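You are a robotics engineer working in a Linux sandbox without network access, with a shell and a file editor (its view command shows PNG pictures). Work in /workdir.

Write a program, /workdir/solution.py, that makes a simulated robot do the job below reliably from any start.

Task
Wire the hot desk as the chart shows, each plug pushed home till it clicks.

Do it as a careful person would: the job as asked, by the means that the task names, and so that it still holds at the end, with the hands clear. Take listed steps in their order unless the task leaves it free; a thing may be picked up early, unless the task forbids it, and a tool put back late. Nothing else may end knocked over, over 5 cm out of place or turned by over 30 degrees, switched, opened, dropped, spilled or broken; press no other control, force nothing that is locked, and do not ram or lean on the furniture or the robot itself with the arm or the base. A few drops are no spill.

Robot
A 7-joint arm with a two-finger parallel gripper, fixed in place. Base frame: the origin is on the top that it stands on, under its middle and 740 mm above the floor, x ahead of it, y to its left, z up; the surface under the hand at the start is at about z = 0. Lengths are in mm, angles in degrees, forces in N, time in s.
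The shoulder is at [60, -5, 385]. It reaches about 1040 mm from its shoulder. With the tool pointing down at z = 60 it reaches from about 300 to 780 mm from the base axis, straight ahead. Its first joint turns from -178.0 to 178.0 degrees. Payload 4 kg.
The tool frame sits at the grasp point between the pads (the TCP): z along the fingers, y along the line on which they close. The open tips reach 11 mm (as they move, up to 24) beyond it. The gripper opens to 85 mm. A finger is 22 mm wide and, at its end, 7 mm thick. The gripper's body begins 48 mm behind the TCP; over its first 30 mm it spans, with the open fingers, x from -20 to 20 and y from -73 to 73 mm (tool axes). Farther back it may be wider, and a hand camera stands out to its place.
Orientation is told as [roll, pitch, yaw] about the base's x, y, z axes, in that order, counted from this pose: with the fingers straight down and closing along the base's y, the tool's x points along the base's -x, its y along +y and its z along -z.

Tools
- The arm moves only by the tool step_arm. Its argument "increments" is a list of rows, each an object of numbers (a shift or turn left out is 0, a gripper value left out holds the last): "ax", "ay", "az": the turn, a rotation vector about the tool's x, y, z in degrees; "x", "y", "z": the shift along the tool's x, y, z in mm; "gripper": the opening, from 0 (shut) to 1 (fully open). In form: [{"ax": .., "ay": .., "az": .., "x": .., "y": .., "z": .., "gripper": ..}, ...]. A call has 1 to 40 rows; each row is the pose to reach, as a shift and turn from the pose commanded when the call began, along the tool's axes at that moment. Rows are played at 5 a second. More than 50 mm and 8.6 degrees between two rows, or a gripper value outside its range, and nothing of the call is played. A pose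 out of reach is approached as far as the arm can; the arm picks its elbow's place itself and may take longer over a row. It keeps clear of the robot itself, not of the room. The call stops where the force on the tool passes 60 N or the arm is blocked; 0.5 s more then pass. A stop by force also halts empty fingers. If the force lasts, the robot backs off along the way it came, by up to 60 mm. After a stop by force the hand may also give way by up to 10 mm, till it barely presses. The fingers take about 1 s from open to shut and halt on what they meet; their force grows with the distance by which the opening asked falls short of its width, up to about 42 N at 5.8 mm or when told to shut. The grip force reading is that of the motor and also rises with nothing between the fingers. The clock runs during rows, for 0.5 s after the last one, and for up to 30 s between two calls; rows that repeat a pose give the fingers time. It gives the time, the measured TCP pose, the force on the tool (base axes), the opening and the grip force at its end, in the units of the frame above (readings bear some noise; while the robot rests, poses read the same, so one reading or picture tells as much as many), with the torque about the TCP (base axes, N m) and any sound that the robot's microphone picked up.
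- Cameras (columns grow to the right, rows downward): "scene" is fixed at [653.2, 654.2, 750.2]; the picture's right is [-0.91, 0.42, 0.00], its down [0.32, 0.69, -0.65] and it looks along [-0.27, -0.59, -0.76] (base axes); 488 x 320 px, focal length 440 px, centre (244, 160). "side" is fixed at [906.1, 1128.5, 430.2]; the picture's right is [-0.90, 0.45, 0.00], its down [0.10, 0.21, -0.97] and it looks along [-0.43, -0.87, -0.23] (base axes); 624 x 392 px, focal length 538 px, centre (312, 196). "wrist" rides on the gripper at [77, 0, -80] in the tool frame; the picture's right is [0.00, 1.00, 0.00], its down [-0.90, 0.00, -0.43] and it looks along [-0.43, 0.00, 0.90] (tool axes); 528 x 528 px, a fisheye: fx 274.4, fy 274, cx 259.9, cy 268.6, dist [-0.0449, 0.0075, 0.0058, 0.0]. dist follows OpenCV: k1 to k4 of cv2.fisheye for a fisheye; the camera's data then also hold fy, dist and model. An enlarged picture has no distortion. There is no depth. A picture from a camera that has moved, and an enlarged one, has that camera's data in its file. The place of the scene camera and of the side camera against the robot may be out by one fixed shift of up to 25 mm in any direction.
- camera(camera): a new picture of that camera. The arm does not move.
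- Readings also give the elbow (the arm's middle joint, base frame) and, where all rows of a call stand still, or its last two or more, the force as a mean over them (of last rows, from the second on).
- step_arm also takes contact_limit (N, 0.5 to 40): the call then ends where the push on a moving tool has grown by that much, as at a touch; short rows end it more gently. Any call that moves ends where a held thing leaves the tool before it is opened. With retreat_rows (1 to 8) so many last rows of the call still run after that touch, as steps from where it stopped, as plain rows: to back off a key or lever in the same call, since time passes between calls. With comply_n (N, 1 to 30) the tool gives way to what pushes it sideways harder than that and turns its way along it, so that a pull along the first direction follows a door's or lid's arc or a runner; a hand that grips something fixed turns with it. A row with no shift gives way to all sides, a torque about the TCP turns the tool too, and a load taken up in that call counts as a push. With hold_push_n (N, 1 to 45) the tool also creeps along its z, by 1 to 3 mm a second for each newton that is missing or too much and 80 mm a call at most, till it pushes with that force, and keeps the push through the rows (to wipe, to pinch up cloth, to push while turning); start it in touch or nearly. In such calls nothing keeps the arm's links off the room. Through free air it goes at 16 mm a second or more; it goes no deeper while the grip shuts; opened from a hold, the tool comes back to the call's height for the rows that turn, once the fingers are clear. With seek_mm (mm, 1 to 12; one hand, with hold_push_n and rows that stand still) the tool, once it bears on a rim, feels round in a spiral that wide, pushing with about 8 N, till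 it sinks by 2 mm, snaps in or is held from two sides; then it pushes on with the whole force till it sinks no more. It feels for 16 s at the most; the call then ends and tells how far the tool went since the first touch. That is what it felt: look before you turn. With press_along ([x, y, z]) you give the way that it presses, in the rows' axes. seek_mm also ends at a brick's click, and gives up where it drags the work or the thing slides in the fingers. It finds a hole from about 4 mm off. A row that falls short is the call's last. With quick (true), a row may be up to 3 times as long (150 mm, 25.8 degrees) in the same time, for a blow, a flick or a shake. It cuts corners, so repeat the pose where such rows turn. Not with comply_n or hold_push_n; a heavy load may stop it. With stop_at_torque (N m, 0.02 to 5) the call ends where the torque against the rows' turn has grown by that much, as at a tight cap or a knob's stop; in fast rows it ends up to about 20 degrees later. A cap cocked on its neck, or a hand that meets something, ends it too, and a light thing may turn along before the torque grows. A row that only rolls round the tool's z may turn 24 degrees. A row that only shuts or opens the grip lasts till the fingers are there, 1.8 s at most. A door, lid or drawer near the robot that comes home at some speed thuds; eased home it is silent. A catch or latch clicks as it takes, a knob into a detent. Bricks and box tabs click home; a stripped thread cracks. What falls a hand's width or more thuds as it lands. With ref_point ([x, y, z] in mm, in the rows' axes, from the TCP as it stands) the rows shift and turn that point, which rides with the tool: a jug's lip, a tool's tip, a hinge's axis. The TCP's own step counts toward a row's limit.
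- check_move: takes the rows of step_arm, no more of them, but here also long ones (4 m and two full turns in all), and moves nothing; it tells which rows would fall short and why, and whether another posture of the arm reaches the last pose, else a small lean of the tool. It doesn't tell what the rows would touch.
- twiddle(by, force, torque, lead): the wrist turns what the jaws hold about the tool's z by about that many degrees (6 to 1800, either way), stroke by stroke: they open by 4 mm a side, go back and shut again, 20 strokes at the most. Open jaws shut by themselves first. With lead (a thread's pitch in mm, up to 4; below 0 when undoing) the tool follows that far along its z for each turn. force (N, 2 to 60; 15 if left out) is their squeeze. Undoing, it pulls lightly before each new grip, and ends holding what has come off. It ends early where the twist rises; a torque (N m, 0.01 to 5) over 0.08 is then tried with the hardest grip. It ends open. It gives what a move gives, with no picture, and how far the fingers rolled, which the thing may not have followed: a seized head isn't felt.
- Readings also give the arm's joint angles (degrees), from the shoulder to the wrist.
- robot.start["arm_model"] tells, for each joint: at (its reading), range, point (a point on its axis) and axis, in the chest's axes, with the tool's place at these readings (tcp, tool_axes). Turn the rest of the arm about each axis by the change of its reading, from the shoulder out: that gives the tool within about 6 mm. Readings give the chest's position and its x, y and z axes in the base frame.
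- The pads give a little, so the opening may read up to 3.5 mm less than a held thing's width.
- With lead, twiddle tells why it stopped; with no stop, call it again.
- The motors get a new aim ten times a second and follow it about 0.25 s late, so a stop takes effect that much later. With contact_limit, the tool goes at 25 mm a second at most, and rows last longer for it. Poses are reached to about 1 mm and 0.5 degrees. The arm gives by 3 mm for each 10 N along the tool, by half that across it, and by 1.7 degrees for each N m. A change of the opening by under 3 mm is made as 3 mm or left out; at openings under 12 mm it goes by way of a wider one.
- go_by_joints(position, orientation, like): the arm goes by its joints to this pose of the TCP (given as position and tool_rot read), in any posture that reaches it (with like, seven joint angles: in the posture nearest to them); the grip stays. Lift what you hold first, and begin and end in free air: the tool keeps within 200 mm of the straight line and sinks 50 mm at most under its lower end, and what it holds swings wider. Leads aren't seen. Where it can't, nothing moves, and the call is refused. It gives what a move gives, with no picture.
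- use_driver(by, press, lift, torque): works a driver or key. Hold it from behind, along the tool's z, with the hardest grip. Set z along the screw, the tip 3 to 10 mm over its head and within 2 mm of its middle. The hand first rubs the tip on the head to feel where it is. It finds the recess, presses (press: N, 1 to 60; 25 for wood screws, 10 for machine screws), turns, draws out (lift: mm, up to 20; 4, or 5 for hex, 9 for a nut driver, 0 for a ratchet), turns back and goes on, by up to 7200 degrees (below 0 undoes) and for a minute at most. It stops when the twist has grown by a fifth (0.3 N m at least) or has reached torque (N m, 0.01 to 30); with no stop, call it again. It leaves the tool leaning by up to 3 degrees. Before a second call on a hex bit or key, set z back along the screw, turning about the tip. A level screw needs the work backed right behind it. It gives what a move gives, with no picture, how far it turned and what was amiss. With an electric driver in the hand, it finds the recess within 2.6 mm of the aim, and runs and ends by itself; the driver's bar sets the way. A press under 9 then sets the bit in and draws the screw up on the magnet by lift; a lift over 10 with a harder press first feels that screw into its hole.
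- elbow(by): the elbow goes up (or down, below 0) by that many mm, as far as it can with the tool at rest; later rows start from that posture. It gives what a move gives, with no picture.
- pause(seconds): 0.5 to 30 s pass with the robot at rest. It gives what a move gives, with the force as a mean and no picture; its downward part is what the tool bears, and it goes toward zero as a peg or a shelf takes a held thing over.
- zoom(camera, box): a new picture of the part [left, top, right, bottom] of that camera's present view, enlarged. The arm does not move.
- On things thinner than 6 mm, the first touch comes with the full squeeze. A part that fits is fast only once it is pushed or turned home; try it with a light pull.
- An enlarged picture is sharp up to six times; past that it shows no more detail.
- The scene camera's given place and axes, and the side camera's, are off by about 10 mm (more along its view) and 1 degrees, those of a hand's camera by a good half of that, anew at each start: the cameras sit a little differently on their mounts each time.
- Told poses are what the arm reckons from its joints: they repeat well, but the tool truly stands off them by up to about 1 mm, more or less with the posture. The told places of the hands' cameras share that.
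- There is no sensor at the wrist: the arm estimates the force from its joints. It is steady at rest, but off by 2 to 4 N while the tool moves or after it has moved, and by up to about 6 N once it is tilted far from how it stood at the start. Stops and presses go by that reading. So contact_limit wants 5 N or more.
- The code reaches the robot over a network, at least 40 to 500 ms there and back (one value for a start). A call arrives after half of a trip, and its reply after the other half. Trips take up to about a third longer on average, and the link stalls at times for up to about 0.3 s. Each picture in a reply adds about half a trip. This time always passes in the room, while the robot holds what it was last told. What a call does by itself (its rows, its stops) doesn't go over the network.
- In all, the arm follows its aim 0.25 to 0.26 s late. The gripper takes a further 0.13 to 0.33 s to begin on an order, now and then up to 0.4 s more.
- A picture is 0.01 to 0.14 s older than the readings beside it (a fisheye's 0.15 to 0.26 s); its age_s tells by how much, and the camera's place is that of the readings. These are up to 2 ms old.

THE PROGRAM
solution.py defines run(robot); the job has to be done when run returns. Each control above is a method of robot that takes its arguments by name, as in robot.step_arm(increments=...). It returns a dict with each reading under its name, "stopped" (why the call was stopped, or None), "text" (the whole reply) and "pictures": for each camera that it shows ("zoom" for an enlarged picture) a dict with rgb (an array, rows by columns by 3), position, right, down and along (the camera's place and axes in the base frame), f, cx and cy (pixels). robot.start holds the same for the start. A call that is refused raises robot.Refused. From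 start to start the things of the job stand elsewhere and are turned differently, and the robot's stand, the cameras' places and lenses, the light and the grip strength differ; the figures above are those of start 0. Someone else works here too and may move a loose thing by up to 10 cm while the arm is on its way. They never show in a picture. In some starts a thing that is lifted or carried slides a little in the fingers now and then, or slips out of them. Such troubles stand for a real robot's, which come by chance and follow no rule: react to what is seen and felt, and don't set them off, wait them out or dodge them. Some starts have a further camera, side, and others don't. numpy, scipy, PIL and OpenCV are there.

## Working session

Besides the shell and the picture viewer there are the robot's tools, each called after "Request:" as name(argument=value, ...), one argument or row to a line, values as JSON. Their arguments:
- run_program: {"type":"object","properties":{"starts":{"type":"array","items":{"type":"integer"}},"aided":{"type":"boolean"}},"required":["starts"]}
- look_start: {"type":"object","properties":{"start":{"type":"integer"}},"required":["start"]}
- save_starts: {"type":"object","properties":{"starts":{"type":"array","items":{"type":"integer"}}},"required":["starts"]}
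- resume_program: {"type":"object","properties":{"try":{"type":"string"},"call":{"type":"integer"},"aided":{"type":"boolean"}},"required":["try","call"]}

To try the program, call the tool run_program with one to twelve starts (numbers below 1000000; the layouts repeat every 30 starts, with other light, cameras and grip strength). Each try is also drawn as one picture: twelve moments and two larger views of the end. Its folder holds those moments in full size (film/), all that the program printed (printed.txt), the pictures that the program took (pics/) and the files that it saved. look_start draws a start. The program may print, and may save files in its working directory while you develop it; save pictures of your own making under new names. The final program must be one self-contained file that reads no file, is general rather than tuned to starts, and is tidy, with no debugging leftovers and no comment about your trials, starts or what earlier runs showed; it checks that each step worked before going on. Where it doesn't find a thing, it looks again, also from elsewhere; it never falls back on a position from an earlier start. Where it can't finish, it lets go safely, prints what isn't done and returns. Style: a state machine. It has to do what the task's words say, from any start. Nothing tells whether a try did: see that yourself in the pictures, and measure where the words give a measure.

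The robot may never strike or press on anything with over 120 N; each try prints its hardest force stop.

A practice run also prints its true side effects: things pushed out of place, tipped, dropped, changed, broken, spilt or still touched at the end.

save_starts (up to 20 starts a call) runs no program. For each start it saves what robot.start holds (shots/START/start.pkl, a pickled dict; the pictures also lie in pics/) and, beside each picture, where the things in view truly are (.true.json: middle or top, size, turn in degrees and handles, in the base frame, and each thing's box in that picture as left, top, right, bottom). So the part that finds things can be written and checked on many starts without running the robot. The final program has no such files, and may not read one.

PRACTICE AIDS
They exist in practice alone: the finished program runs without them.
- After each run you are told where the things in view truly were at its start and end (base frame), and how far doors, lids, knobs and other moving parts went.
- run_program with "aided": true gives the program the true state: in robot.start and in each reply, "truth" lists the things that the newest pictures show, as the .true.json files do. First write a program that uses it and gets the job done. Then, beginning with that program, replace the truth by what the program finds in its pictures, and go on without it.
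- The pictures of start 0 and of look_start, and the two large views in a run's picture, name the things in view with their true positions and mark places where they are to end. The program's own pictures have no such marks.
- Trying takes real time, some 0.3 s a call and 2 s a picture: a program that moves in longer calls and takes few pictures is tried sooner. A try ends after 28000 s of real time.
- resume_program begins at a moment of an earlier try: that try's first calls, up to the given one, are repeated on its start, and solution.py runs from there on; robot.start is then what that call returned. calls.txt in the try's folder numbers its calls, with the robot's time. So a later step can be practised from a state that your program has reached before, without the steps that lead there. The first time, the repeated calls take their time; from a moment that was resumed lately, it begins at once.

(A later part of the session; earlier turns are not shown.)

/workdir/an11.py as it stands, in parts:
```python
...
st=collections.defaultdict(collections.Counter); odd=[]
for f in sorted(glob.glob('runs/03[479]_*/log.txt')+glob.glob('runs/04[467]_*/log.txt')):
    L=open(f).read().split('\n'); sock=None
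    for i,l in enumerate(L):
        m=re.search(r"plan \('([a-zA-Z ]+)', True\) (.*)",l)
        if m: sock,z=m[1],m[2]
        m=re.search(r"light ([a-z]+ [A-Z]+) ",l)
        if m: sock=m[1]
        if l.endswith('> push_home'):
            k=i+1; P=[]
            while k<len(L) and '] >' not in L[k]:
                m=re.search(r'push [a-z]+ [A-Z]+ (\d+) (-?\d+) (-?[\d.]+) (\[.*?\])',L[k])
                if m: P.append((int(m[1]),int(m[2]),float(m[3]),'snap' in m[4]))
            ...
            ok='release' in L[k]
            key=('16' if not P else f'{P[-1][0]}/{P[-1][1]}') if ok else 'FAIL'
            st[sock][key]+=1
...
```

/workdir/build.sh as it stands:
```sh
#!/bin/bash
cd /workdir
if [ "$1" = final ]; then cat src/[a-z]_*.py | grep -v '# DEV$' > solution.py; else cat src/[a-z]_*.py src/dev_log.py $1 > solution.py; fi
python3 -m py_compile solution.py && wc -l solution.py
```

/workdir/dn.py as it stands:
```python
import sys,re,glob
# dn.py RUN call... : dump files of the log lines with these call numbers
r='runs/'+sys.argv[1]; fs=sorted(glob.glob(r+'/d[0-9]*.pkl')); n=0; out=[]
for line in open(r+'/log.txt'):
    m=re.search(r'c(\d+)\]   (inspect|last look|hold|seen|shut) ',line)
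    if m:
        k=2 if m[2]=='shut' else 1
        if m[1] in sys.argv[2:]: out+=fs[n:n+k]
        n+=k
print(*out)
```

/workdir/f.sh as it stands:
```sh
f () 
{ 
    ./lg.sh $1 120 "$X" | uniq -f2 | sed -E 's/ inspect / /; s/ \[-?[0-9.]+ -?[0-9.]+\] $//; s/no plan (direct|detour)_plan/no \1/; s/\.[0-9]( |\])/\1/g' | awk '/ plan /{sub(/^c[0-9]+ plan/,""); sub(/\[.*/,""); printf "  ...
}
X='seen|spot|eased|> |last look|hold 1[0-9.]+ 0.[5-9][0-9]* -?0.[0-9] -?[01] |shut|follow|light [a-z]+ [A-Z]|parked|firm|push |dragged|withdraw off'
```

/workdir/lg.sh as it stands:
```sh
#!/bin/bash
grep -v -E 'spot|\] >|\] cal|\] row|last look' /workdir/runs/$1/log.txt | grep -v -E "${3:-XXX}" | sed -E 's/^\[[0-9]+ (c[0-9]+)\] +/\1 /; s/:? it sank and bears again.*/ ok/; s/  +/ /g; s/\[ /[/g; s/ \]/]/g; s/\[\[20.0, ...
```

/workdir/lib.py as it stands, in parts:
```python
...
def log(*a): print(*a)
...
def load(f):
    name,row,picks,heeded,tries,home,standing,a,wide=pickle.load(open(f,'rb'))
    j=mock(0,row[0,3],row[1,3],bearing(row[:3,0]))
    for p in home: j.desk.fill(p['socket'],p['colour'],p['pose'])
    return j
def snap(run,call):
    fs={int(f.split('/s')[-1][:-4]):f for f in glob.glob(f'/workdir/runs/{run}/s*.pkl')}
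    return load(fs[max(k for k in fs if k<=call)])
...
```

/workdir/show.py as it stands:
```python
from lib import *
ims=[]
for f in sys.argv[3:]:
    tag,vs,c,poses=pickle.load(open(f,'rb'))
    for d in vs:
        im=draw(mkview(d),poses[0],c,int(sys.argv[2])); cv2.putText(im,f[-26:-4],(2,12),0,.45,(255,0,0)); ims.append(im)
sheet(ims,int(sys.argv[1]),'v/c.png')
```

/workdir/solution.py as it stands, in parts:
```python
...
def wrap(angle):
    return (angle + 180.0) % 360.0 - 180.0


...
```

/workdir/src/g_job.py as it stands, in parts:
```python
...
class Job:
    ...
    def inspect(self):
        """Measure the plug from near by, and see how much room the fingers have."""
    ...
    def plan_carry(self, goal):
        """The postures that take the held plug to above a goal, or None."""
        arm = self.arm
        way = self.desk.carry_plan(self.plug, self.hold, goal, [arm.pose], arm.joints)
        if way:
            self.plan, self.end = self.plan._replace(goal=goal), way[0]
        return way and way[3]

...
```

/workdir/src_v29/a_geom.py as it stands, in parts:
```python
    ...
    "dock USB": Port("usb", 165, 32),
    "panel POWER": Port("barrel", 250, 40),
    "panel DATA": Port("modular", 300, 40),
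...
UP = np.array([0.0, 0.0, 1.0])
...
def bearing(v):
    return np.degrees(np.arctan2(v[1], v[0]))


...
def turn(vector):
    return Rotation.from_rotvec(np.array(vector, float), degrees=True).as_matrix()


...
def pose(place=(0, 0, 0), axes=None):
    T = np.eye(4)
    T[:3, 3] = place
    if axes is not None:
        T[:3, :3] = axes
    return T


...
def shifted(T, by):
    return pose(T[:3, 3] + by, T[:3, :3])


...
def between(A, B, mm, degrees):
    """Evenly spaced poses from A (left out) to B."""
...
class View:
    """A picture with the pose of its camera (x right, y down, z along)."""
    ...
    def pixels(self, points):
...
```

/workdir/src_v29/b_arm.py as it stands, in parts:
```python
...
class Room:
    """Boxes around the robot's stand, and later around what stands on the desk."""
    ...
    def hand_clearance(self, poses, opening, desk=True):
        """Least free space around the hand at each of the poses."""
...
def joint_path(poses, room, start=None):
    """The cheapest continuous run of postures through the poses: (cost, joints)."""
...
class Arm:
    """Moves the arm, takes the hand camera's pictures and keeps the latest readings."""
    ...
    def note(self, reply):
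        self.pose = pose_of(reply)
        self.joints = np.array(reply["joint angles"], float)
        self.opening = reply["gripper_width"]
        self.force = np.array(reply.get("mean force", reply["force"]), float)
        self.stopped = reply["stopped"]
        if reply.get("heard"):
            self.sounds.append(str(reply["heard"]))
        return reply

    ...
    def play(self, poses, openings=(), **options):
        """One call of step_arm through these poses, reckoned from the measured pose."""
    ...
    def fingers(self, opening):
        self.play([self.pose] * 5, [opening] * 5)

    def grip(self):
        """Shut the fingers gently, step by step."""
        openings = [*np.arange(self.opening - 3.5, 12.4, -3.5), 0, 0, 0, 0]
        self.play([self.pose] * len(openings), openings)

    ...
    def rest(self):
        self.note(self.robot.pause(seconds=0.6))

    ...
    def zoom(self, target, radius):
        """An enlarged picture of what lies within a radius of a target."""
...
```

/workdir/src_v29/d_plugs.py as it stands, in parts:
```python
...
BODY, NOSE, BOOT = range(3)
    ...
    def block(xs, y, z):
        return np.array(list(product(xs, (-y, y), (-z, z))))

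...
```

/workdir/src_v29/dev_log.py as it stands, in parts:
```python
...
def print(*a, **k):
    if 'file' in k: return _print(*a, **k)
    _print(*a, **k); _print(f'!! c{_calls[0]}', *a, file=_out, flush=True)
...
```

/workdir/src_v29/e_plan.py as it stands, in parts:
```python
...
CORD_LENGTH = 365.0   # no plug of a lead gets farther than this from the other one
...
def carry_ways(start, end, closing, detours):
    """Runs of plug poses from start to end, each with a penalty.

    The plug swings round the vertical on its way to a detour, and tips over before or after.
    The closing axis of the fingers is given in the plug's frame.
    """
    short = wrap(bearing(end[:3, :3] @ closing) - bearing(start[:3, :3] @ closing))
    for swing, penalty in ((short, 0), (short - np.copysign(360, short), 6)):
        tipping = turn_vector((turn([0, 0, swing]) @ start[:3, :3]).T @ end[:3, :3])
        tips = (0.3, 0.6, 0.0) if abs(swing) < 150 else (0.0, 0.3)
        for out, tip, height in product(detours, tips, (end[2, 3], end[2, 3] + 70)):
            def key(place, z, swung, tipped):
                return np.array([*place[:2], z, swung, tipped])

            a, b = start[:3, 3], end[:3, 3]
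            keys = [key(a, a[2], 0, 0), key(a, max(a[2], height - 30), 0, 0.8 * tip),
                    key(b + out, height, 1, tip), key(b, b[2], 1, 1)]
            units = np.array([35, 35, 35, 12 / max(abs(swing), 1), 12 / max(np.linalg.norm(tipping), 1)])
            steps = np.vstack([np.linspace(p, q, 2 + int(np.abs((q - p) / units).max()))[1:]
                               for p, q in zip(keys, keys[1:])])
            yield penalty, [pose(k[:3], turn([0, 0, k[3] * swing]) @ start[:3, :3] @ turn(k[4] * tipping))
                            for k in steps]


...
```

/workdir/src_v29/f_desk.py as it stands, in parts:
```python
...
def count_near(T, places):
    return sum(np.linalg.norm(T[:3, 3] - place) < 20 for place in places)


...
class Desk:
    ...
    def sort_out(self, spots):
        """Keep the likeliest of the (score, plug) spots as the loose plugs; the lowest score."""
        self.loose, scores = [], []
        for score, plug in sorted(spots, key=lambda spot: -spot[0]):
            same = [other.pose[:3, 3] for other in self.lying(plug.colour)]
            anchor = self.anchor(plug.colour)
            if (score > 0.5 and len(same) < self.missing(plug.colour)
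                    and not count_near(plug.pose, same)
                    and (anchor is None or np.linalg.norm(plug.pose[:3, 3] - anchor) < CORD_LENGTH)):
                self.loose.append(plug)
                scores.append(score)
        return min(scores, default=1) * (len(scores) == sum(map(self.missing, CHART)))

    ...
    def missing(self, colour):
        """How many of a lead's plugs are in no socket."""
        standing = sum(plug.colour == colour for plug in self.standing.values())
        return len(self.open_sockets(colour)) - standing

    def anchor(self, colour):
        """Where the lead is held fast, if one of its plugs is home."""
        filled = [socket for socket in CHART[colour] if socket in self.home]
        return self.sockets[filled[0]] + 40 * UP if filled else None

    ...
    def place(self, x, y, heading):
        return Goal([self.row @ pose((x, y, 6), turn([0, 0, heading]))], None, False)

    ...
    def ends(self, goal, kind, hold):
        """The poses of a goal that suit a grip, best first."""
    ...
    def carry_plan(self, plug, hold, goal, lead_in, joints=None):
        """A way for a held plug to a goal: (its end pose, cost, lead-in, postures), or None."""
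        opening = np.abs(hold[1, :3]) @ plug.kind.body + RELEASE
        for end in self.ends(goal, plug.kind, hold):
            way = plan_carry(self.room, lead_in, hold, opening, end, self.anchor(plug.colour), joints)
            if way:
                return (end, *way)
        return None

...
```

```bash
cd /workdir && cat > an12.py <<'E'
from lib import *
import re
for f in sorted(glob.glob('runs/03[479]_*/log.txt')+glob.glob('runs/04[467]_*/log.txt')):
    r=f[5:-8]; L=open(f).read().split('\n'); fs=sorted(glob.glob(f[:-8]+'/d[0-9]*.pkl')); n=0; last=None; sock=None; j=None
    for i,l in enumerate(L):
        m=re.search(r'c(\d+)\]   (inspect|last look|hold|seen|shut) ',l)
        if m:
            if m[2]=='hold' and n<len(fs): last=fs[n]
            n+=2 if m[2]=='shut' else 1
        m=re.search(r"plan \('([a-zA-Z ]+)', True\) (.*)",l)
        if m: sock,z=m[1],m[2]; lit=False
        m=re.search(r"light ([a-z]+ [A-Z]+) ",l)
        if m: sock=m[1]; lit=True
        if l.endswith('> push_home') and sock=='panel POWER' and lit:
            k=i+1; P=[]
            while k<len(L) and '] >' not in L[k]:
                m=re.search(r'push [a-z]+ [A-Z]+ (\d+) (-?\d+) (-?[\d.]+) (\[.*?\])',L[k])
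                if m: P.append((int(m[1]),int(m[2]),float(m[3])))
                k+=1
            key=('16' if not P else f'{P[-1][0]}/{P[-1][1]}') if 'release' in L[k] else 'FAIL'
            tag,vs,c,poses=pickle.load(open(last,'rb'))
            if tag!='hold': continue
            j=j or snap(r,0+10**6); H=vs[0]['hand']; R=j.row[:3,:3].T@H[:3,:3]
            if abs(bearing(j.row[:3,0]))>10: continue
            print(r[2:].replace('_start','_'),key,np.round(eval(re.sub(r'(\d) +',r'\1,',z)),1),'tool z',R[:,2].round(2),'y',round(bearing(R[:,1])))
E
python3 an12.py
```

```text
4_199 16 [ 0.8  0.1 -0.6] tool z [-0.    0.57 -0.82] y 180
4_200 22/0 [ 0.  -0.6 -0.8] tool z [ 0.01  0.82 -0.57] y 180
4_201 16 [ 0.6  0.1 -0.8] tool z [ 0.    0.82 -0.57] y 180
4_204 22/0 [-0.5  0.1 -0.9] tool z [ 0.    0.88 -0.47] y -180
4_204 22/0 [ 0.8  0.2 -0.6] tool z [-0.    0.57 -0.82] y 180
4_205 22/0 [ 0.8  0.  -0.6] tool z [ 0.    0.58 -0.82] y 180
4_208 22/0 [ 0.5 -0.4 -0.8] tool z [ 0.    0.74 -0.67] y 180
7_224 22/0 [ 0.8 -0.  -0.6] tool z [-0.    0.57 -0.82] y -180
7_230 16 [ 0.8 -0.  -0.6] tool z [ 0.    0.57 -0.82] y 180
7_234 22/0 [-0.6  0.1 -0.8] tool z [ 0.    0.82 -0.57] y 180
7_238 16 [ 0.6 -0.5 -0.6] tool z [ 0.    0.57 -0.82] y -180
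9_241 22/0 [-0.6  0.  -0.8] tool z [-0.    0.82 -0.57] y -180
9_244 22/0 [ 0.8 -0.6] tool z [ 0.01  0.57 -0.82] y 180
9_245 FAIL [ 0.8 -0.6] tool z [-0.    0.57 -0.82] y -180
9_245 22/0 [ 0.2 -0.4 -0.9] tool z [ 0.    0.88 -0.47] y 180
9_245 FAIL [ 0.7  0.5 -0.6] tool z [ 0.07  0.57 -0.82] y 173
9_245 16 [ 0.6 -0.  -0.8] tool z [-0.   0.6 -0.8] y -180
9_247 16 [ 0.5 -0.4 -0.7] tool z [-0.    0.67 -0.74] y 180
9_257 22/0 [-0.6  0.  -0.8] tool z [-0.    0.82 -0.58] y -180
4_260 22/0 [ 0.8 -0.  -0.6] tool z [-0.01  0.58 -0.82] y -180
4_268 16 [ 0.6 -0.5 -0.6] tool z [ 0.    0.58 -0.82] y -180
4_271 16 [-0.4  0.  -0.9] tool z [-0.    0.88 -0.48] y -180
4_275 16 [ 0.7  0.1 -0.7] tool z [-0.    0.67 -0.75] y -180
4_275 16 [ 0.2  0.4 -0.9] tool z [-0.    0.58 -0.82] y -180
6_364 16 [ 0.8 -0.6] tool z [ 0.    0.57 -0.82] y 180
6_367 16 [ 0.5 -0.4 -0.8] tool z [-0.01  0.74 -0.67] y -180
6_374 31/0 [ 0.8 -0.  -0.6] tool z [-0.    0.57 -0.82] y -180
6_375 22/0 [ 0.4 -0.2 -0.9] tool z [ 0.    0.82 -0.57] y -180
6_379 16 [ 0.8  0.1 -0.6] tool z [ 0.    0.57 -0.82] y -180
6_384 22/0 [-0.6  0.1 -0.8] tool z [ 0.    0.82 -0.58] y -180
6_385 22/0 [ 0.7  0.  -0.7] tool z [ 0.    0.67 -0.74] y 180
7_391 16 [-0.5  0.  -0.9] tool z [-0.    0.88 -0.47] y 180
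7_395 FAIL [ 0.8 -0.6] tool z [-0.    0.58 -0.82] y -180
7_395 16 [-0.5 -0.  -0.9] tool z [ 0.    0.88 -0.47] y 180
7_407 22/0 [-0.6  0.  -0.8] tool z [-0.    0.82 -0.57] y -180
7_411 16 [ 0.6  0.1 -0.8] tool z [-0.    0.82 -0.58] y -180
```

```bash
cd /workdir && cat > src/dev_x.py <<'E'
def bare_arm(robot):
    arm = Arm.__new__(Arm); arm.robot = robot; arm.sounds = []; arm.trail = []; arm.room = Room(); arm.note(robot.start); return arm
def truth(robot, T):
    p = robot.camera(camera='scene')['pictures']['scene']
    c = View(p).pixels(T[:3, 3] - 10 * UP); h = 30
    r = robot.zoom(camera='scene', box=[float(c[0] - h * 1.3), float(c[1] - h), float(c[0] + h * 1.3), float(c[1] + h)])
    r = robot.camera(camera='wrist')
    for t in r.get('truth') or []:
        if t['name'] == 'black plug': print({k: t[k] for k in t if k not in ('name', 'box')})
def press(arm, T, force, **o):
    arm.play(between(arm.pose, T, 20, 4) + [T] * 7, hold_push_n=force, press_along=(-arm.pose[2, :3]).tolist(), **o)
    print(force, arm.pose[:3, 3], arm.force, arm.sounds, arm.stopped)
def run(robot):
    arm = bare_arm(robot)
    print(arm.opening, arm.pose[:3, 3], arm.force, robot.start['ft_torque'])
    truth(robot, arm.pose)
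    mouth = np.array([535, 385, 40.])
    P0 = arm.pose
    for a in (10, -10, 0):
        T = pose(mouth, turn([0, 0, a])) @ pose(-mouth) @ P0
        T[2, 3] = arm.pose[2, 3]
        press(arm, T, 25)
        if arm.sounds: break
    truth(robot, arm.pose)
E
./build.sh src/dev_x.py
```

```text
2374 solution.py
```

Request:
resume_program(
  try="047_start395",
  call=136,
  aided=true,
)

```text
start 395: the program ran to its end; ended at 261 s after 9 calls; force stops 0; side effects: black lead b is still touched; picture: runs/048_start395/film.png
truly, at the start (base frame, mm): blue lead middle [560.0, 111.0, 3.0]; blue plug middle [358.0, 102.0, 7.0], turned 92.0 degrees; blue plug middle [762.0, 119.0, 7.0], turned -88.0 degrees; white lead middle [501.0, 218.0, 2.0]; white plug middle [301.0, 228.0, 5.0], turned 87.0 degrees; white plug middle [701.0, 207.0, 5.0], turned -93.0 degrees; yellow lead middle [704.0, 242.0, 3.0]; yellow plug middle [503.0, 263.0, 7.0], turned 84.0 degrees; yellow plug middle [905.0, 220.0, 7.0], turned -96.0 degrees; black lead middle [683.0, 318.0, 3.0]; black plug middle [482.0, 326.0, 6.0], turned 88.0 degrees; black plug middle [883.0, 310.0, 6.0], turned -92.0 degrees; axle plate middle [95.0, 440.0, 14.0], turned 90.0 degrees; axle plate middle [95.0, 350.0, 14.0], turned 90.0 degrees; plate rest middle [95.0, 395.0, 5.0], turned 0.0 degrees; thumb nut middle [135.0, 265.0, 7.0], turned 180.0 degrees
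truly, at the end (base frame, mm): blue lead middle [560.0, 111.0, 3.0]; blue plug middle [358.0, 102.0, 7.0], turned 92.0 degrees; blue plug middle [762.0, 119.0, 7.0], turned -88.0 degrees; white lead middle [501.0, 218.0, 2.0]; white plug middle [301.0, 228.0, 5.0], turned 87.0 degrees; white plug middle [701.0, 207.0, 5.0], turned -93.0 degrees; yellow lead middle [704.0, 242.0, 3.0]; yellow plug middle [503.0, 263.0, 7.0], turned 84.0 degrees; yellow plug middle [905.0, 220.0, 7.0], turned -96.0 degrees; black lead middle [501.0, 374.0, 51.0]; black plug middle [347.0, 342.0, 6.0], turned -97.0 degrees; black plug middle [535.0, 386.0, 55.0], turned -180.0 degrees; wiring chart middle [509.0, 587.0, 140.0], turned -5.0 degrees; thumb nut middle [135.0, 265.0, 7.0], turned 180.0 degrees; corner brush middle [135.0, 192.0, 11.0], turned 180.0 degrees; axle plate middle [95.0, 350.0, 14.0], turned 90.0 degrees
11.9 [535.4 365.8  70.7] [-6.52 -6.3  24.79] [0.34, 0.42, 0.24]
{'centre': [347.0, 342.0, 6.0], 'size': [12.0, 12.0, 46.0], 'yaw': -97.0, 'tilt': 90, 'foot_top_z': [0.0, 12.0]}
{'centre': [535.0, 385.0, 55.0], 'size': [12.0, 12.0, 46.0], 'yaw': -180.0, 'tilt': 1, 'foot_top_z': [33.0, 78.0]}
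25 [538.9 366.   70.8] [-9.02 -7.75 24.64] [] None
25 [531.9 366.8  70.6] [-6.75 -6.27 24.61] [] None
25 [535.8 366.1  70.3] [-8.9  -6.02 25.52] [] None
{'centre': [347.0, 342.0, 6.0], 'size': [12.0, 12.0, 46.0], 'yaw': -97.0, 'tilt': 90, 'foot_top_z': [0.0, 12.0]}
{'centre': [535.0, 386.0, 55.0], 'size': [12.0, 12.0, 46.0], 'yaw': -180.0, 'tilt': 3, 'foot_top_z': [32.0, 78.0]}
```

```bash
cd /workdir && python3 - <<'E'
s=open('src/dev_x.py').read()
s=s[:s.index('def run')]+'''def run(robot):
    arm = bare_arm(robot)
    print(arm.opening, arm.pose[:3, 3], arm.force, robot.start['ft_torque'])
    press(arm, arm.pose, 25)
    for k in range(3):
        press(arm, shifted(arm.pose, 0.1 * arm.force * (1, 1, 0)), 25)
        if arm.sounds: break
    press(arm, arm.pose, 6)
    arm.fingers(26); arm.rest(); print(arm.pose[:3, 3], arm.force)
'''
s=s.replace("    arm.play(between","    r = arm.play(between").replace("arm.sounds, arm.stopped)","r['ft_torque'], arm.sounds, arm.stopped)")
open('src/dev_x.py','w').write(s)
E
./build.sh src/dev_x.py
```

```text
2371 solution.py
```

Request:
resume_program(
  try="047_start395",
  call=136,
)

```text
start 395: the program ran to its end; ended at 266 s after 7 calls; force stops 0; side effects: none; picture: runs/049_start395/film.png
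truly, at the start (base frame, mm): blue lead middle [560.0, 111.0, 3.0]; blue plug middle [358.0, 102.0, 7.0], turned 92.0 degrees; blue plug middle [762.0, 119.0, 7.0], turned -88.0 degrees; white lead middle [501.0, 218.0, 2.0]; white plug middle [301.0, 228.0, 5.0], turned 87.0 degrees; white plug middle [701.0, 207.0, 5.0], turned -93.0 degrees; yellow lead middle [704.0, 242.0, 3.0]; yellow plug middle [503.0, 263.0, 7.0], turned 84.0 degrees; yellow plug middle [905.0, 220.0, 7.0], turned -96.0 degrees; black lead middle [683.0, 318.0, 3.0]; black plug middle [482.0, 326.0, 6.0], turned 88.0 degrees; black plug middle [883.0, 310.0, 6.0], turned -92.0 degrees; axle plate middle [95.0, 440.0, 14.0], turned 90.0 degrees; axle plate middle [95.0, 350.0, 14.0], turned 90.0 degrees; plate rest middle [95.0, 395.0, 5.0], turned 0.0 degrees; thumb nut middle [135.0, 265.0, 7.0], turned 180.0 degrees
truly, at the end (base frame, mm): blue lead middle [560.0, 111.0, 3.0]; blue plug middle [358.0, 102.0, 7.0], turned 92.0 degrees; blue plug middle [762.0, 119.0, 7.0], turned -88.0 degrees; white lead middle [501.0, 218.0, 2.0]; white plug middle [301.0, 228.0, 5.0], turned 87.0 degrees; white plug middle [701.0, 207.0, 5.0], turned -93.0 degrees; yellow lead middle [704.0, 242.0, 3.0]; yellow plug middle [503.0, 263.0, 7.0], turned 84.0 degrees; yellow plug middle [905.0, 220.0, 7.0], turned -96.0 degrees; black lead middle [500.0, 374.0, 51.0]; black plug middle [347.0, 342.0, 6.0], turned -97.0 degrees; black plug middle [534.0, 385.0, 56.0], turned -180.0 degrees; wiring chart middle [509.0, 587.0, 140.0], turned -5.0 degrees; corner brush middle [135.0, 192.0, 11.0], turned 180.0 degrees; axle plate middle [95.0, 350.0, 14.0], turned 90.0 degrees; plate rest middle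 [95.0, 395.0, 5.0], turned 0.0 degrees
11.9 [535.4 365.8  70.7] [-6.52 -6.3  24.79] [0.34, 0.42, 0.24]
25 [535.5 365.8  70.7] [-6.63 -6.36 25.06] [0.31, 0.44, 0.26] [] None
25 [535.4 365.8  70.6] [-5.58 -5.1  24.61] [0.36, 0.39, 0.23] [] None
25 [535.4 365.8  70.6] [-5.63 -5.17 25.  ] [0.37, 0.4, 0.23] [] None
25 [535.3 365.7  70.6] [-4.76 -4.26 25.03] [0.42, 0.39, 0.21] [] None
6 [535. 366.  71.] [0.52 1.53 7.47] [0.23, 0.09, 0.08] [] None
[534.9 366.   71. ] [ 1.75  0.2  -1.85]
```

```bash
cd /workdir && python3 - <<'E'
s=open('src/dev_x.py').read()
s=s[:s.index('def run')]+'''def run(robot):
    arm = bare_arm(robot)
    print(arm.opening, arm.pose[:3, 3], arm.force, robot.start['ft_torque'])
    for k in range(3):
        press(arm, shifted(arm.pose, 0.4 * arm.force * (1, 1, 0)), 25)
        if arm.sounds: break
    for f in (31, 36, 42):
        if arm.sounds: break
        press(arm, arm.pose, f)
    press(arm, arm.pose, 6)
    arm.fingers(26); arm.rest(); print(arm.pose[:3, 3], arm.force)
'''
open('src/dev_x.py','w').write(s)
E
./build.sh src/dev_x.py
```

```text
2373 solution.py
```

Request:
resume_program(
  try="047_start395",
  call=136,
)

```text
start 395: the program ran to its end; ended at 271 s after 9 calls; force stops 0; side effects: none; picture: runs/050_start395/film.png
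truly, at the start (base frame, mm): blue lead middle [560.0, 111.0, 3.0]; blue plug middle [358.0, 102.0, 7.0], turned 92.0 degrees; blue plug middle [762.0, 119.0, 7.0], turned -88.0 degrees; white lead middle [501.0, 218.0, 2.0]; white plug middle [301.0, 228.0, 5.0], turned 87.0 degrees; white plug middle [701.0, 207.0, 5.0], turned -93.0 degrees; yellow lead middle [704.0, 242.0, 3.0]; yellow plug middle [503.0, 263.0, 7.0], turned 84.0 degrees; yellow plug middle [905.0, 220.0, 7.0], turned -96.0 degrees; black lead middle [683.0, 318.0, 3.0]; black plug middle [482.0, 326.0, 6.0], turned 88.0 degrees; black plug middle [883.0, 310.0, 6.0], turned -92.0 degrees; axle plate middle [95.0, 440.0, 14.0], turned 90.0 degrees; axle plate middle [95.0, 350.0, 14.0], turned 90.0 degrees; plate rest middle [95.0, 395.0, 5.0], turned 0.0 degrees; thumb nut middle [135.0, 265.0, 7.0], turned 180.0 degrees
truly, at the end (base frame, mm): blue lead middle [560.0, 111.0, 3.0]; blue plug middle [358.0, 102.0, 7.0], turned 92.0 degrees; blue plug middle [762.0, 119.0, 7.0], turned -88.0 degrees; white lead middle [501.0, 218.0, 2.0]; white plug middle [301.0, 228.0, 5.0], turned 87.0 degrees; white plug middle [701.0, 207.0, 5.0], turned -93.0 degrees; yellow lead middle [704.0, 242.0, 3.0]; yellow plug middle [503.0, 263.0, 7.0], turned 84.0 degrees; yellow plug middle [905.0, 220.0, 7.0], turned -96.0 degrees; black lead middle [501.0, 374.0, 51.0]; black plug middle [347.0, 342.0, 6.0], turned -97.0 degrees; black plug middle [534.0, 386.0, 55.0], turned 180.0 degrees; wiring chart middle [509.0, 587.0, 140.0], turned -5.0 degrees; corner brush middle [135.0, 192.0, 11.0], turned 180.0 degrees; axle plate middle [95.0, 350.0, 14.0], turned 90.0 degrees; plate rest middle [95.0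, 395.0, 5.0], turned 0.0 degrees
11.9 [535.4 365.8  70.7] [-6.52 -6.3  24.79] [0.34, 0.42, 0.24]
25 [535.3 365.6  70.6] [-3.99 -3.05 24.23] [0.43, 0.29, 0.2] [] None
25 [535.  365.4  70.5] [-1.69 -1.33 24.58] [0.47, 0.14, 0.14] [] None
25 [534.9 365.3  70.4] [-0.95 -0.63 25.01] [0.49, 0.08, 0.1] [] None
31 [534.9 365.2  70.2] [-2.67 -2.35 30.14] [0.55, 0.15, 0.13] [] None
36 [535.  365.2  69.9] [-4.65 -3.8  35.62] [0.54, 0.19, 0.19] [] None
42 [534.9 366.6  68.7] [-5.98 -4.41 40.72] [0.72, 0.21, 0.28] [] None
6 [534.5 367.1  69.4] [ 2.29  4.62 10.89] [0.6, -0.2, -0.08] [] None
[534.6 367.1  69.4] [ 0.66  0.36 -2.21]
```

```bash
cd /workdir && python3 show.py 4 380 $(python3 dn.py 047_start395 130) $(python3 dn.py 046_start374 $(grep " hold " runs/046_start374/log.txt | sed -n 2p | sed -E 's/.* c([0-9]+)\].*/\1/')) $(python3 dn.py 047_start411 149) $(python3 dn.py 047_start416 254); cp v/c.png v/d.png; ls runs/048_start395/pics
```

```text
167_scene.json
167_scene.png
168_zoom.json
168_zoom.png
169_wrist.json
169_wrist.png
173_scene.json
173_scene.png
174_zoom.json
174_zoom.png
175_wrist.json
175_wrist.png
```

View /workdir/v/d.png

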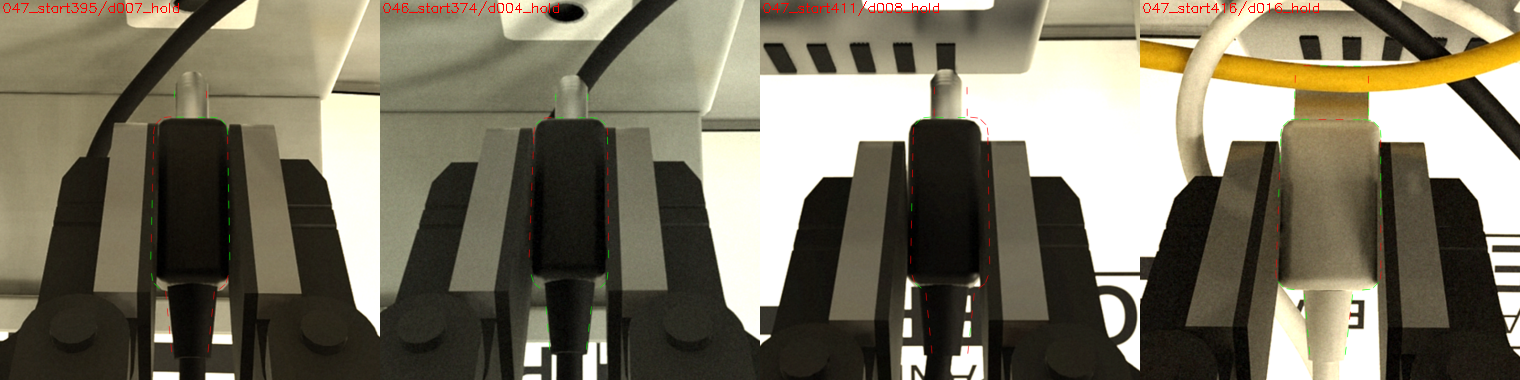

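```bash
cd /workdir && ./build.sh final && awk 'length>100{print FILENAME": "FNR": "length}' solution.py; python3 -m pyflakes solution.py 2>&1 | head; grep -n -i -E "log\(|dump|DEV|trace|snapshot|truth|open\(" solution.py | grep -v -i "device" ; python3 - <<'E'
import ast,re,collections
s=open('/workdir/solution.py').read(); t=ast.parse(s)
names=[n.name for n in ast.walk(t) if isinstance(n,(ast.FunctionDef,ast.ClassDef))]+[x.id for n in t.body if isinstance(n,ast.Assign) for tt in n.targets for x in ast.walk(tt) if isinstance(x,ast.Name)]
for n in names:
    if len(re.findall(r'\b'+n+r'\b',s))<2: print('unused',n)
for f in ast.walk(t):
    if isinstance(f,ast.FunctionDef):
        st={x.id for x in ast.walk(f) if isinstance(x,ast.Name) and isinstance(x.ctx,ast.Store)}|{a.arg for a in f.args.args}
        ld={x.id for x in ast.walk(f) if isinstance(x,ast.Name) and isinstance(x.ctx,ast.Load)}
        u=st-ld-{'_','self'}
        if u: print(f.name,u)
at=collections.Counter(x.attr for x in ast.walk(t) if isinstance(x,ast.Attribute) and isinstance(x.ctx,ast.Load))
print({x.attr for x in ast.walk(t) if isinstance(x,ast.Attribute) and isinstance(x.ctx,ast.Store)}-set(at))
E
```

```text
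2249 solution.py
solution.py: 730: 101
solution.py: 897: 103
solution.py: 925: 103
solution.py: 990: 102
solution.py: 1050: 104
solution.py: 1228: 105
solution.py: 1231: 106
solution.py: 1251: 101
solution.py: 1339: 101
solution.py: 1534: 101
solution.py: 1555: 102
solution.py: 1757: 101
solution.py: 1844: 101
solution.py: 1977: 101
solution.py: 2131: 102
solution.py: 2156: 105
python3.13: No module named pyflakes
126:    cosine = (np.trace(A[:3, :3].T @ B[:3, :3]) - 1) / 2
677:    grey = np.log(rgb.min(axis=2) + 12)
812:    shade = np.log(cv2.GaussianBlur(rgb, (0, 0), 0.5 * per_mm) + 5)
{'force'}
```

```bash
cd /workdir && . ./f.sh; for s in 416 391; do echo "== $s"; f 047_start$s | cut -c1-110 | grep -v -E "^c[0-9]+ (hold|ease short|drift)"; done
```

```text
== 416

c77 black 0 [478 -140 5] -7 -> ('panel POWER', True) 
c128 black 0 [91 -73 5] 168 -> ('dock POWER', True) 
c170 no direct yellow [432 -48.] 8
c170 no detour yellow [432 -48.] 8
c181 white 0 [-79 -142 4] 176 -> ('light USB', True) 
c232 white 0 [215 -144 4] -74 -> ('dock USB', True) 
!! c268 push_home: the white plug does not click into dock USB
c296 white 0 [256 -124 13] -2 -> ('dock USB', True) 
c339 seek 3 [0 -0] ok
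c354 no direct yellow [366 -54.] 0
c354 no detour yellow [366 -54.] 0
c365 drag touch yellow 12 [1 0 0]
c367 stopped step_arm stopped in row 6: the force on the tool passed its limit at 60 N (the readings are from 
c375 no direct yellow [368 -66.] -8
c390 yellow 0 [367 -66 8] -4 -> (None, False) 
c440 yellow 0 [367 -110 6] -22 -> ('panel PHONE', False) 
c475 yellow panel PHONE 1 [351 -0 58] 166 -> ('phone LINE', True) 
c522 astray yellow
c526 yellow phone LINE 1 [502 -0 43.] 63 -> HOIST 
c539 heard pop step_arm
c588 yellow 0 [133 -180 8] 63 -> ('panel PHONE', False) 
c629 yellow panel PHONE 1 [349 -0 57] 27 -> ('phone LINE', True) 
c662 no direct yellow [288 -94.] 172
c674 yellow 0 [287 -95 7] 175 -> (None, False) 
c715 yellow 0 [240 -122 7] -168 -> (None, False) 
c737 no direct yellow [274 -176.] -150
c747 yellow 0 [273 -178 7] -150 -> (None, False) 
c773 drag touch yellow 14 [-0 1 -0]
c795 no direct yellow [248 -126.] -172
c807 yellow 0 [249 -126 7] -172 -> (None, False) 
c829 no direct yellow [274 -176.] -150
c842 yellow 0 [273 -177 7] -150 -> (None, False) 
c883 yellow phone LINE 1 [502 -0 43.] 61 -> HOIST 
c896 heard pop step_arm
c942 yellow 0 [309 -189 7] 10 [0 89] [[20.0, 14], [20.0, 16]] -> ('panel PHONE', False) 
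!! c967 insert: the yellow plug has shifted far in the fingers
c996 yellow 0 [158 -77 8] -53 -> ('panel PHONE', False) 
!! c1007 take: the fingers met something beside the yellow plug
c1017 no direct yellow [158 -76.] -53
c1026 yellow 0 [158 -77 8] -53 -> ('panel PHONE', False) 
!! c1037 take: the fingers met something beside the yellow plug
c1052 drag touch yellow 19 [0 1 0]
c1084 yellow 0 [265 -118 8] -98 -> ('panel PHONE', False) 
c1131 yellow panel PHONE 1 [349 0 57] 38 -> ('phone LINE', True) 
c1165 no direct yellow [380 -40.] 23
c1165 no detour yellow [380 -40.] 23
c1173 drag touch yellow 15 [0 1 -0]
c1188 drag touch yellow 15 [0 0 0]
c1222 yellow 1 [377 -62 7] 48 -> ('panel PHONE', True) 
c1270 blue 0 [328 -219 6] -1 -> ('panel DATA', True) 
c1319 blue 0 [47 -133 6] -137 -> ('dock DATA', True) 
!! c1369 The white plug has come loose from dock USB.
c1388 white dock USB 0 [161 -0 46] 1 -> ('dock USB', True) 
c1400 uprighting [-8 8 0.]
!! c1427 All plugs are home.
== 391

c70 black 0 [98 -62 5] 178 -> ('panel POWER', True) 
c117 black 0 [488 -87 5] -23 [-0 0] [[13.0, 20], [20.0, 20]] -> ('dock POWER', True) 
c163 no direct yellow [628 -46.] 15
c163 no detour yellow [628 -46.] 15
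c173 white 0 [376 -156 4] -11 -> ('dock USB', True) 
c235 white 0 [-39 -77 7] -179 -> ('light USB', True) 
c281 no direct yellow [628 -46.] 8
c281 no detour yellow [628 -46.] 8
c290 drag touch yellow 16 [0 0 3]
c300 no direct yellow [630 -52.] 8
c310 yellow 0 [630 -51 6] 8 -> (None, False) 
c320 stopped step_arm stopped in row 12: the held thing left the tool; the commanded pose is now the measured 
c320 opening 0.0
!! c320 take: the fingers did not close on the yellow plug alone
c339 drag touch yellow 16 [1 -0 3]
c359 no direct yellow [632 -52.] 15
c369 yellow 0 [631 -52 6] 11 -> (None, False) 
c381 opening 0.0
!! c381 take: the fingers did not close on the yellow plug alone
c398 no direct yellow [630 -48.] 15
c398 no detour yellow [630 -48.] 15
c406 yellow 0 [235 -119 6] -170 -> ('panel SPARE', False) 
c442 yellow panel SPARE 1 [399 0 57] 3 -> ('phone LINE', True) 
c481 no direct yellow [586 -44.] 8
c481 no detour yellow [586 -44.] 8
c491 drag touch yellow 15 [-0 0 5.]
c503 no direct yellow [588 -58.] -8
c503 no detour yellow [588 -58.] -8
c512 drag touch yellow 16 [-1 -0 5]
c523 no direct yellow [590 -66.] -8
c532 yellow 0 [590 -67 6] -10 -> (None, False) 
c544 opening 0.0
!! c544 take: the fingers did not close on the yellow plug alone
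c560 drag touch yellow 16 [-0 1 3]
c580 no direct yellow [596 -68.] -8
c589 yellow 0 [596 -69 6] -9 -> (None, False) 
c631 yellow 0 [240 -120 7] -144 -> (None, False) 
c665 yellow phone LINE 1 [501 0 43.] -140 -> HOIST 
c681 heard pop step_arm
c718 yellow 0 [119 -109 7] 117 -> ('panel SPARE', False) 
c759 yellow panel SPARE 1 [400 0 57] -179 -> ('phone LINE', True) 
c799 no direct yellow [294 -58.] -172
c799 no detour yellow [294 -58.] -172
c808 drag touch yellow 14 [0 0 1]
c819 no direct yellow [292 -82.] -165
c830 yellow 0 [291 -81 7] -166 -> (None, False) 
c861 drag touch yellow 23 [-0 1 2]
c894 yellow 0 [242 -123 7] -169 -> (None, False) 
c928 yellow 0 [276 -176 7] -138 [0 89] [[20.0, 9], [20.0, 20]] -> (None, False) 
c960 yellow 0 [321 -223 7] -120 -> (None, False) 
c991 yellow phone LINE 1 [501 -0 43.] 62 -> HOIST 
c1006 heard pop step_arm
c1045 yellow 0 [500 -108 7] 8 -> ('panel PHONE', False) 
c1079 seek 7 [4 1] ok
c1091 yellow panel PHONE 1 [348 0 57] -17 -> (None, False) 
c1120 heard thud go_by_joints
c1133 yellow 0 [354 -149 6] -57 -> ('panel SPARE', False) 
c1168 yellow panel SPARE 1 [400 0 58] -133 -> ('phone LINE', True) 
c1217 yellow 0 [336 -92 7] -52 -> ('panel PHONE', True) 
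c1260 came out 7 [-1 -1 6]
!! c1261 push_home: the yellow plug does not click into panel PHONE
c1262 heard pop step_arm
!! c1292 The white plug has come loose from dock USB.
c1310 white dock USB 0 [161 0 46] 0 -> ('dock USB', True) 
c1322 uprighting [-0 -11 0.]
c1347 yellow 0 [272 -107 6] -65 -> ('panel PHONE', True) 
c1398 blue 0 [14 -130 6] 170 -> ('dock DATA', True) 
c1449 blue 0 [364 -169 6] -55 -> ('panel DATA', True) 
!! c1497 All plugs are home.
```

```bash
cd /workdir && for f in src/[a-z]_*.py; do grep -v -n '# DEV$' $f | awk -v f=$f '{l=$0; sub(/^[0-9]+:/,"",l); if(length(l)>100) print f": "$0}'; done
```

```text
src/c_sockets.py: 64:    xs, ys = [np.arange(-(n // 2) - reach, n // 2 + reach + 1) / per_mm for n in pattern.shape[::-1]]
src/d_plugs.py: 99:        return np.max([cv2.morphologyEx(m, cv2.MORPH_OPEN, disc) for m in maps.values()], axis=0) > 0.6
src/d_plugs.py: 127:        nose = np.vstack([block((end, tip - kind.chamfer), y, z), block((tip,), y - inset, z - inset)])
src/d_plugs.py: 192:    slope = either if contrast is None else np.where(parts[:, None] == NOSE, either, slope @ contrast)
src/d_plugs.py: 252:            edges.append(((points, normals, radii), middles + (out * scale)[:, None] * normals, weight))
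src/e_plan.py: 105:            units = np.array([35, 35, 35, 12 / max(abs(swing), 1), 12 / max(np.linalg.norm(tipping), 1)])
src/e_plan.py: 108:            yield penalty, [pose(k[:3], turn([0, 0, k[3] * swing]) @ start[:3, :3] @ turn(k[4] * tipping))
src/e_plan.py: 128:            or joint_path(descent, room)[1] is None or joint_path(lead_in, room, joints)[1] is None):
src/f_desk.py: 70:                    and (anchor is None or np.linalg.norm(plug.pose[:3, 3] - anchor) < CORD_LENGTH)):
src/f_desk.py: 265:        """The best few ways to take a plug, each with the tool's poses down from above the cords."""
src/f_desk.py: 286:            way = plan_carry(self.room, lead_in, hold, opening, end, self.anchor(plug.colour), joints)
src/g_job.py: 95:        """Likeness maps of a lattice of points before the stand, less what hand and devices hide."""
src/g_job.py: 185:        """Press the shut fingers on a plug that they cannot get round, and draw it into the open."""
src/g_job.py: 329:        """The fingers have caught a cord that loops over the plug: pull it gently out of the way."""
src/g_job.py: 492:        """Leave the plug standing in the socket, short of its latch, to take it with another grip."""
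src/g_job.py: 519:        if np.linalg.norm(lean) > 5 and self.room.hand_clearance(upright @ from_pivot, arm.opening) > -2:
```

```bash
cd /workdir && python3 - <<'E'
def sub(f,a,b):
    f='src/'+f; s=open(f).read(); assert s.count(a)==1,(f,a,s.count(a)); open(f,'w').write(s.replace(a,b))
sub('c_sockets.py','''    xs, ys = [np.arange(-(n // 2) - reach, n // 2 + reach + 1) / per_mm for n in pattern.shape[::-1]]''','''    ys, xs = [np.arange(-(n // 2) - reach, n // 2 + reach + 1) / per_mm for n in pattern.shape]''')
sub('d_plugs.py','''        return np.max([cv2.morphologyEx(m, cv2.MORPH_OPEN, disc) for m in maps.values()], axis=0) > 0.6''','''        kept = [cv2.morphologyEx(likeness, cv2.MORPH_OPEN, disc) for likeness in maps.values()]
        return np.max(kept, axis=0) > 0.6''')
sub('d_plugs.py','''        nose = np.vstack([block((end, tip - kind.chamfer), y, z), block((tip,), y - inset, z - inset)])''','''        nose = np.vstack([block((end, tip - kind.chamfer), y, z),
                          block((tip,), y - inset, z - inset)])''')
sub('d_plugs.py','''    slope = either if contrast is None else np.where(parts[:, None] == NOSE, either, slope @ contrast)''','''    is_nose = parts[:, None] == NOSE
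    slope = either if contrast is None else np.where(is_nose, either, slope @ contrast)''')
sub('d_plugs.py','''            edges.append(((points, normals, radii), middles + (out * scale)[:, None] * normals, weight))''','''            found = middles + (out * scale)[:, None] * normals
            edges.append(((points, normals, radii), found, weight))''')
sub('e_plan.py','''        for out, tip, height in product(detours, tips, (end[2, 3], end[2, 3] + 70)):
            def key(place, z, swung, tipped):
                return np.array([*place[:2], z, swung, tipped])

            a, b = start[:3, 3], end[:3, 3]
            keys = [key(a, a[2], 0, 0), key(a, max(a[2], height - 30), 0, 0.8 * tip),
                    key(b + out, height, 1, tip), key(b, b[2], 1, 1)]
            units = np.array([35, 35, 35, 12 / max(abs(swing), 1), 12 / max(np.linalg.norm(tipping), 1)])
''','''        units = np.r_[35, 35, 35, 12 / np.maximum([abs(swing), np.linalg.norm(tipping)], 1)]
        for out, tip, height in product(detours, tips, (b[2], b[2] + 70)):
            keys = [key(a, a[2], 0, 0), key(a, max(a[2], height - 30), 0, 0.8 * tip),
                    key(b + out, height, 1, tip), key(b, b[2], 1, 1)]
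''')
sub('e_plan.py','''    short = wrap(bearing(end[:3, :3] @ closing) - bearing(start[:3, :3] @ closing))
''','''    def key(place, z, swung, tipped):
        return np.array([*place[:2], z, swung, tipped])

    a, b, axes = start[:3, 3], end[:3, 3], start[:3, :3]
    short = wrap(bearing(end[:3, :3] @ closing) - bearing(axes @ closing))
''')
sub('e_plan.py','''(turn([0, 0, swing]) @ start[:3, :3]).T''','''(turn([0, 0, swing]) @ axes).T''')
sub('e_plan.py','''turn([0, 0, k[3] * swing]) @ start[:3, :3] @ turn(k[4] * tipping))''','''turn([0, 0, k[3] * swing]) @ axes @ turn(k[4] * tipping))''')
sub('e_plan.py','''            or joint_path(descent, room)[1] is None or joint_path(lead_in, room, joints)[1] is None):''','''            or joint_path(descent, room)[1] is None
            or joint_path(lead_in, room, joints)[1] is None):''')
sub('f_desk.py','''            if (score > 0.5 and len(same) < self.missing(plug.colour)
                    and not count_near(plug.pose, same)
                    and (anchor is None or np.linalg.norm(plug.pose[:3, 3] - anchor) < CORD_LENGTH)):''','''            span = 0 if anchor is None else np.linalg.norm(plug.pose[:3, 3] - anchor)
            if (score > 0.5 and len(same) < self.missing(plug.colour) and span < CORD_LENGTH
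                    and not count_near(plug.pose, same)):''')
sub('f_desk.py','each with the tool\'s poses down from above the cords."""','each with the tool\'s way down to it."""')
sub('f_desk.py','''        for end in self.ends(goal, plug.kind, hold):
            way = plan_carry(self.room, lead_in, hold, opening, end, self.anchor(plug.colour), joints)''','''        anchor = self.anchor(plug.colour)
        for end in self.ends(goal, plug.kind, hold):
            way = plan_carry(self.room, lead_in, hold, opening, end, anchor, joints)''')
sub('g_job.py','Likeness maps of a lattice of points before the stand, less what hand and devices hide.','Likeness maps of a lattice before the stand, less what the hand and the devices hide.')
sub('g_job.py','Press the shut fingers on a plug that they cannot get round, and draw it into the open.','Press the shut fingers on a plug that they cannot get round, and draw it out.')
sub('g_job.py','The fingers have caught a cord that loops over the plug: pull it gently out of the way.','The fingers have caught a cord that loops over the plug: pull it gently aside.')
sub('g_job.py','Leave the plug standing in the socket, short of its latch, to take it with another grip.','Leave the plug standing in the socket, short of its latch, to take it anew.')
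sub('g_job.py','''        if np.linalg.norm(lean) > 5 and self.room.hand_clearance(upright @ from_pivot, arm.opening) > -2:
''','''        if (np.linalg.norm(lean) > 5
                and self.room.hand_clearance(upright @ from_pivot, arm.opening) > -2):
''')
sub('b_arm.py','''reply["force"]), float)
''','''reply["force"]), float)  # DEV
''')
E
./build.sh final; awk 'length>100{print FNR": "length}' solution.py; cat t33.py | head -30; ls src_v29 src
```

```text
2255 solution.py
from lib import *
# regression: which standard moves can be planned
for r in ('034_start198','034_start199','034_start200','034_start201','034_start203','034_start206'):
    f=sorted(glob.glob(f'runs/{r}/s*.pkl'),key=lambda s:int(s.split('/s')[-1][:-4]))[0]
    row=pickle.load(open(f,'rb'))[1]; j=mock(0,row[0,3],row[1,3],bearing(row[:3,0])); d=j.desk
    out=[]
    for c in CHART:
        for s in CHART[c]:
            n=0
            for x,y,h in ((100,-100,180),(450,-100,0),(100,-170,180),(450,-170,0),(200,-65,180),(380,-65,0),(300,-200,-90)):
                p=lay(j,c,x,y,h); n+=bool(d.make_plan(p,[d.socket_goal(s)]))
            st=[bool(d.make_plan(Plug(c,d.seat(k,6,roll),k),[d.socket_goal(s)])) for k in PORTS if PORTS[k].kind==PORTS[s].kind for roll in (0,)]
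            out.append(f"{s}:{n}/{sum(st)}")
    print(r[-3:],round(bearing(row[:3,0])),' '.join(o.replace('panel ','p').replace('dock ','d') for o in out))
src:
a_geom.py
b_arm.py
c_sockets.py
d_plugs.py
dev_collect.py
dev_log.py
dev_x.py
e_plan.py
f_desk.py
g_job.py

src_v29:
a_geom.py
b_arm.py
c_sockets.py
d_plugs.py
dev_collect.py
dev_log.py
dev_x.py
e_plan.py
f_desk.py
g_job.py
```

```bash
cd /workdir && cat > t43.py <<'E'
import glob,pickle,numpy as np
def load(d):
    g={}; exec(compile(''.join(open(f).read() for f in sorted(glob.glob(d+'/[a-z]_*.py'))),d,'exec'),g); return g
A,B=load('src_v29'),load('src')
s=A['pose']((400,100,30),A['turn']([10,5,70])); e=A['frame']((500,300,125),(0,0,-1),(0,-1,0))
r=[list(g['carry_ways'](s,e,np.array([0,1.,0]),[np.array([0,-60.,0])])) for g in (A,B)]
print(len(r[0]),all(p==q and np.allclose(x,y) for (p,x),(q,y) in zip(*r)))
for f in sorted(glob.glob('runs/047_start398/d*inspect.pkl'))[:3]:
    tag,vs,c,poses=pickle.load(open(f,'rb')); out=[]
    for g in (A,B):
        V=[]
        for d in vs: v=g['View'].__new__(g['View']); v.__dict__.update(d); V.append(v)
        out.append(g['fit_plug'](V,c,poses[0],(3,3,3,5,5,5)))
    print(np.allclose(out[0][0],out[1][0]),out[0][1]==out[1][1])
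f=sorted(glob.glob('runs/047_start398/d*seen.pkl'))[0]; tag,vs,c,poses=pickle.load(open(f,'rb'))
E
python3 t43.py; cp -r src src_v30
```

```text
8 True
True True
True True
True True
```

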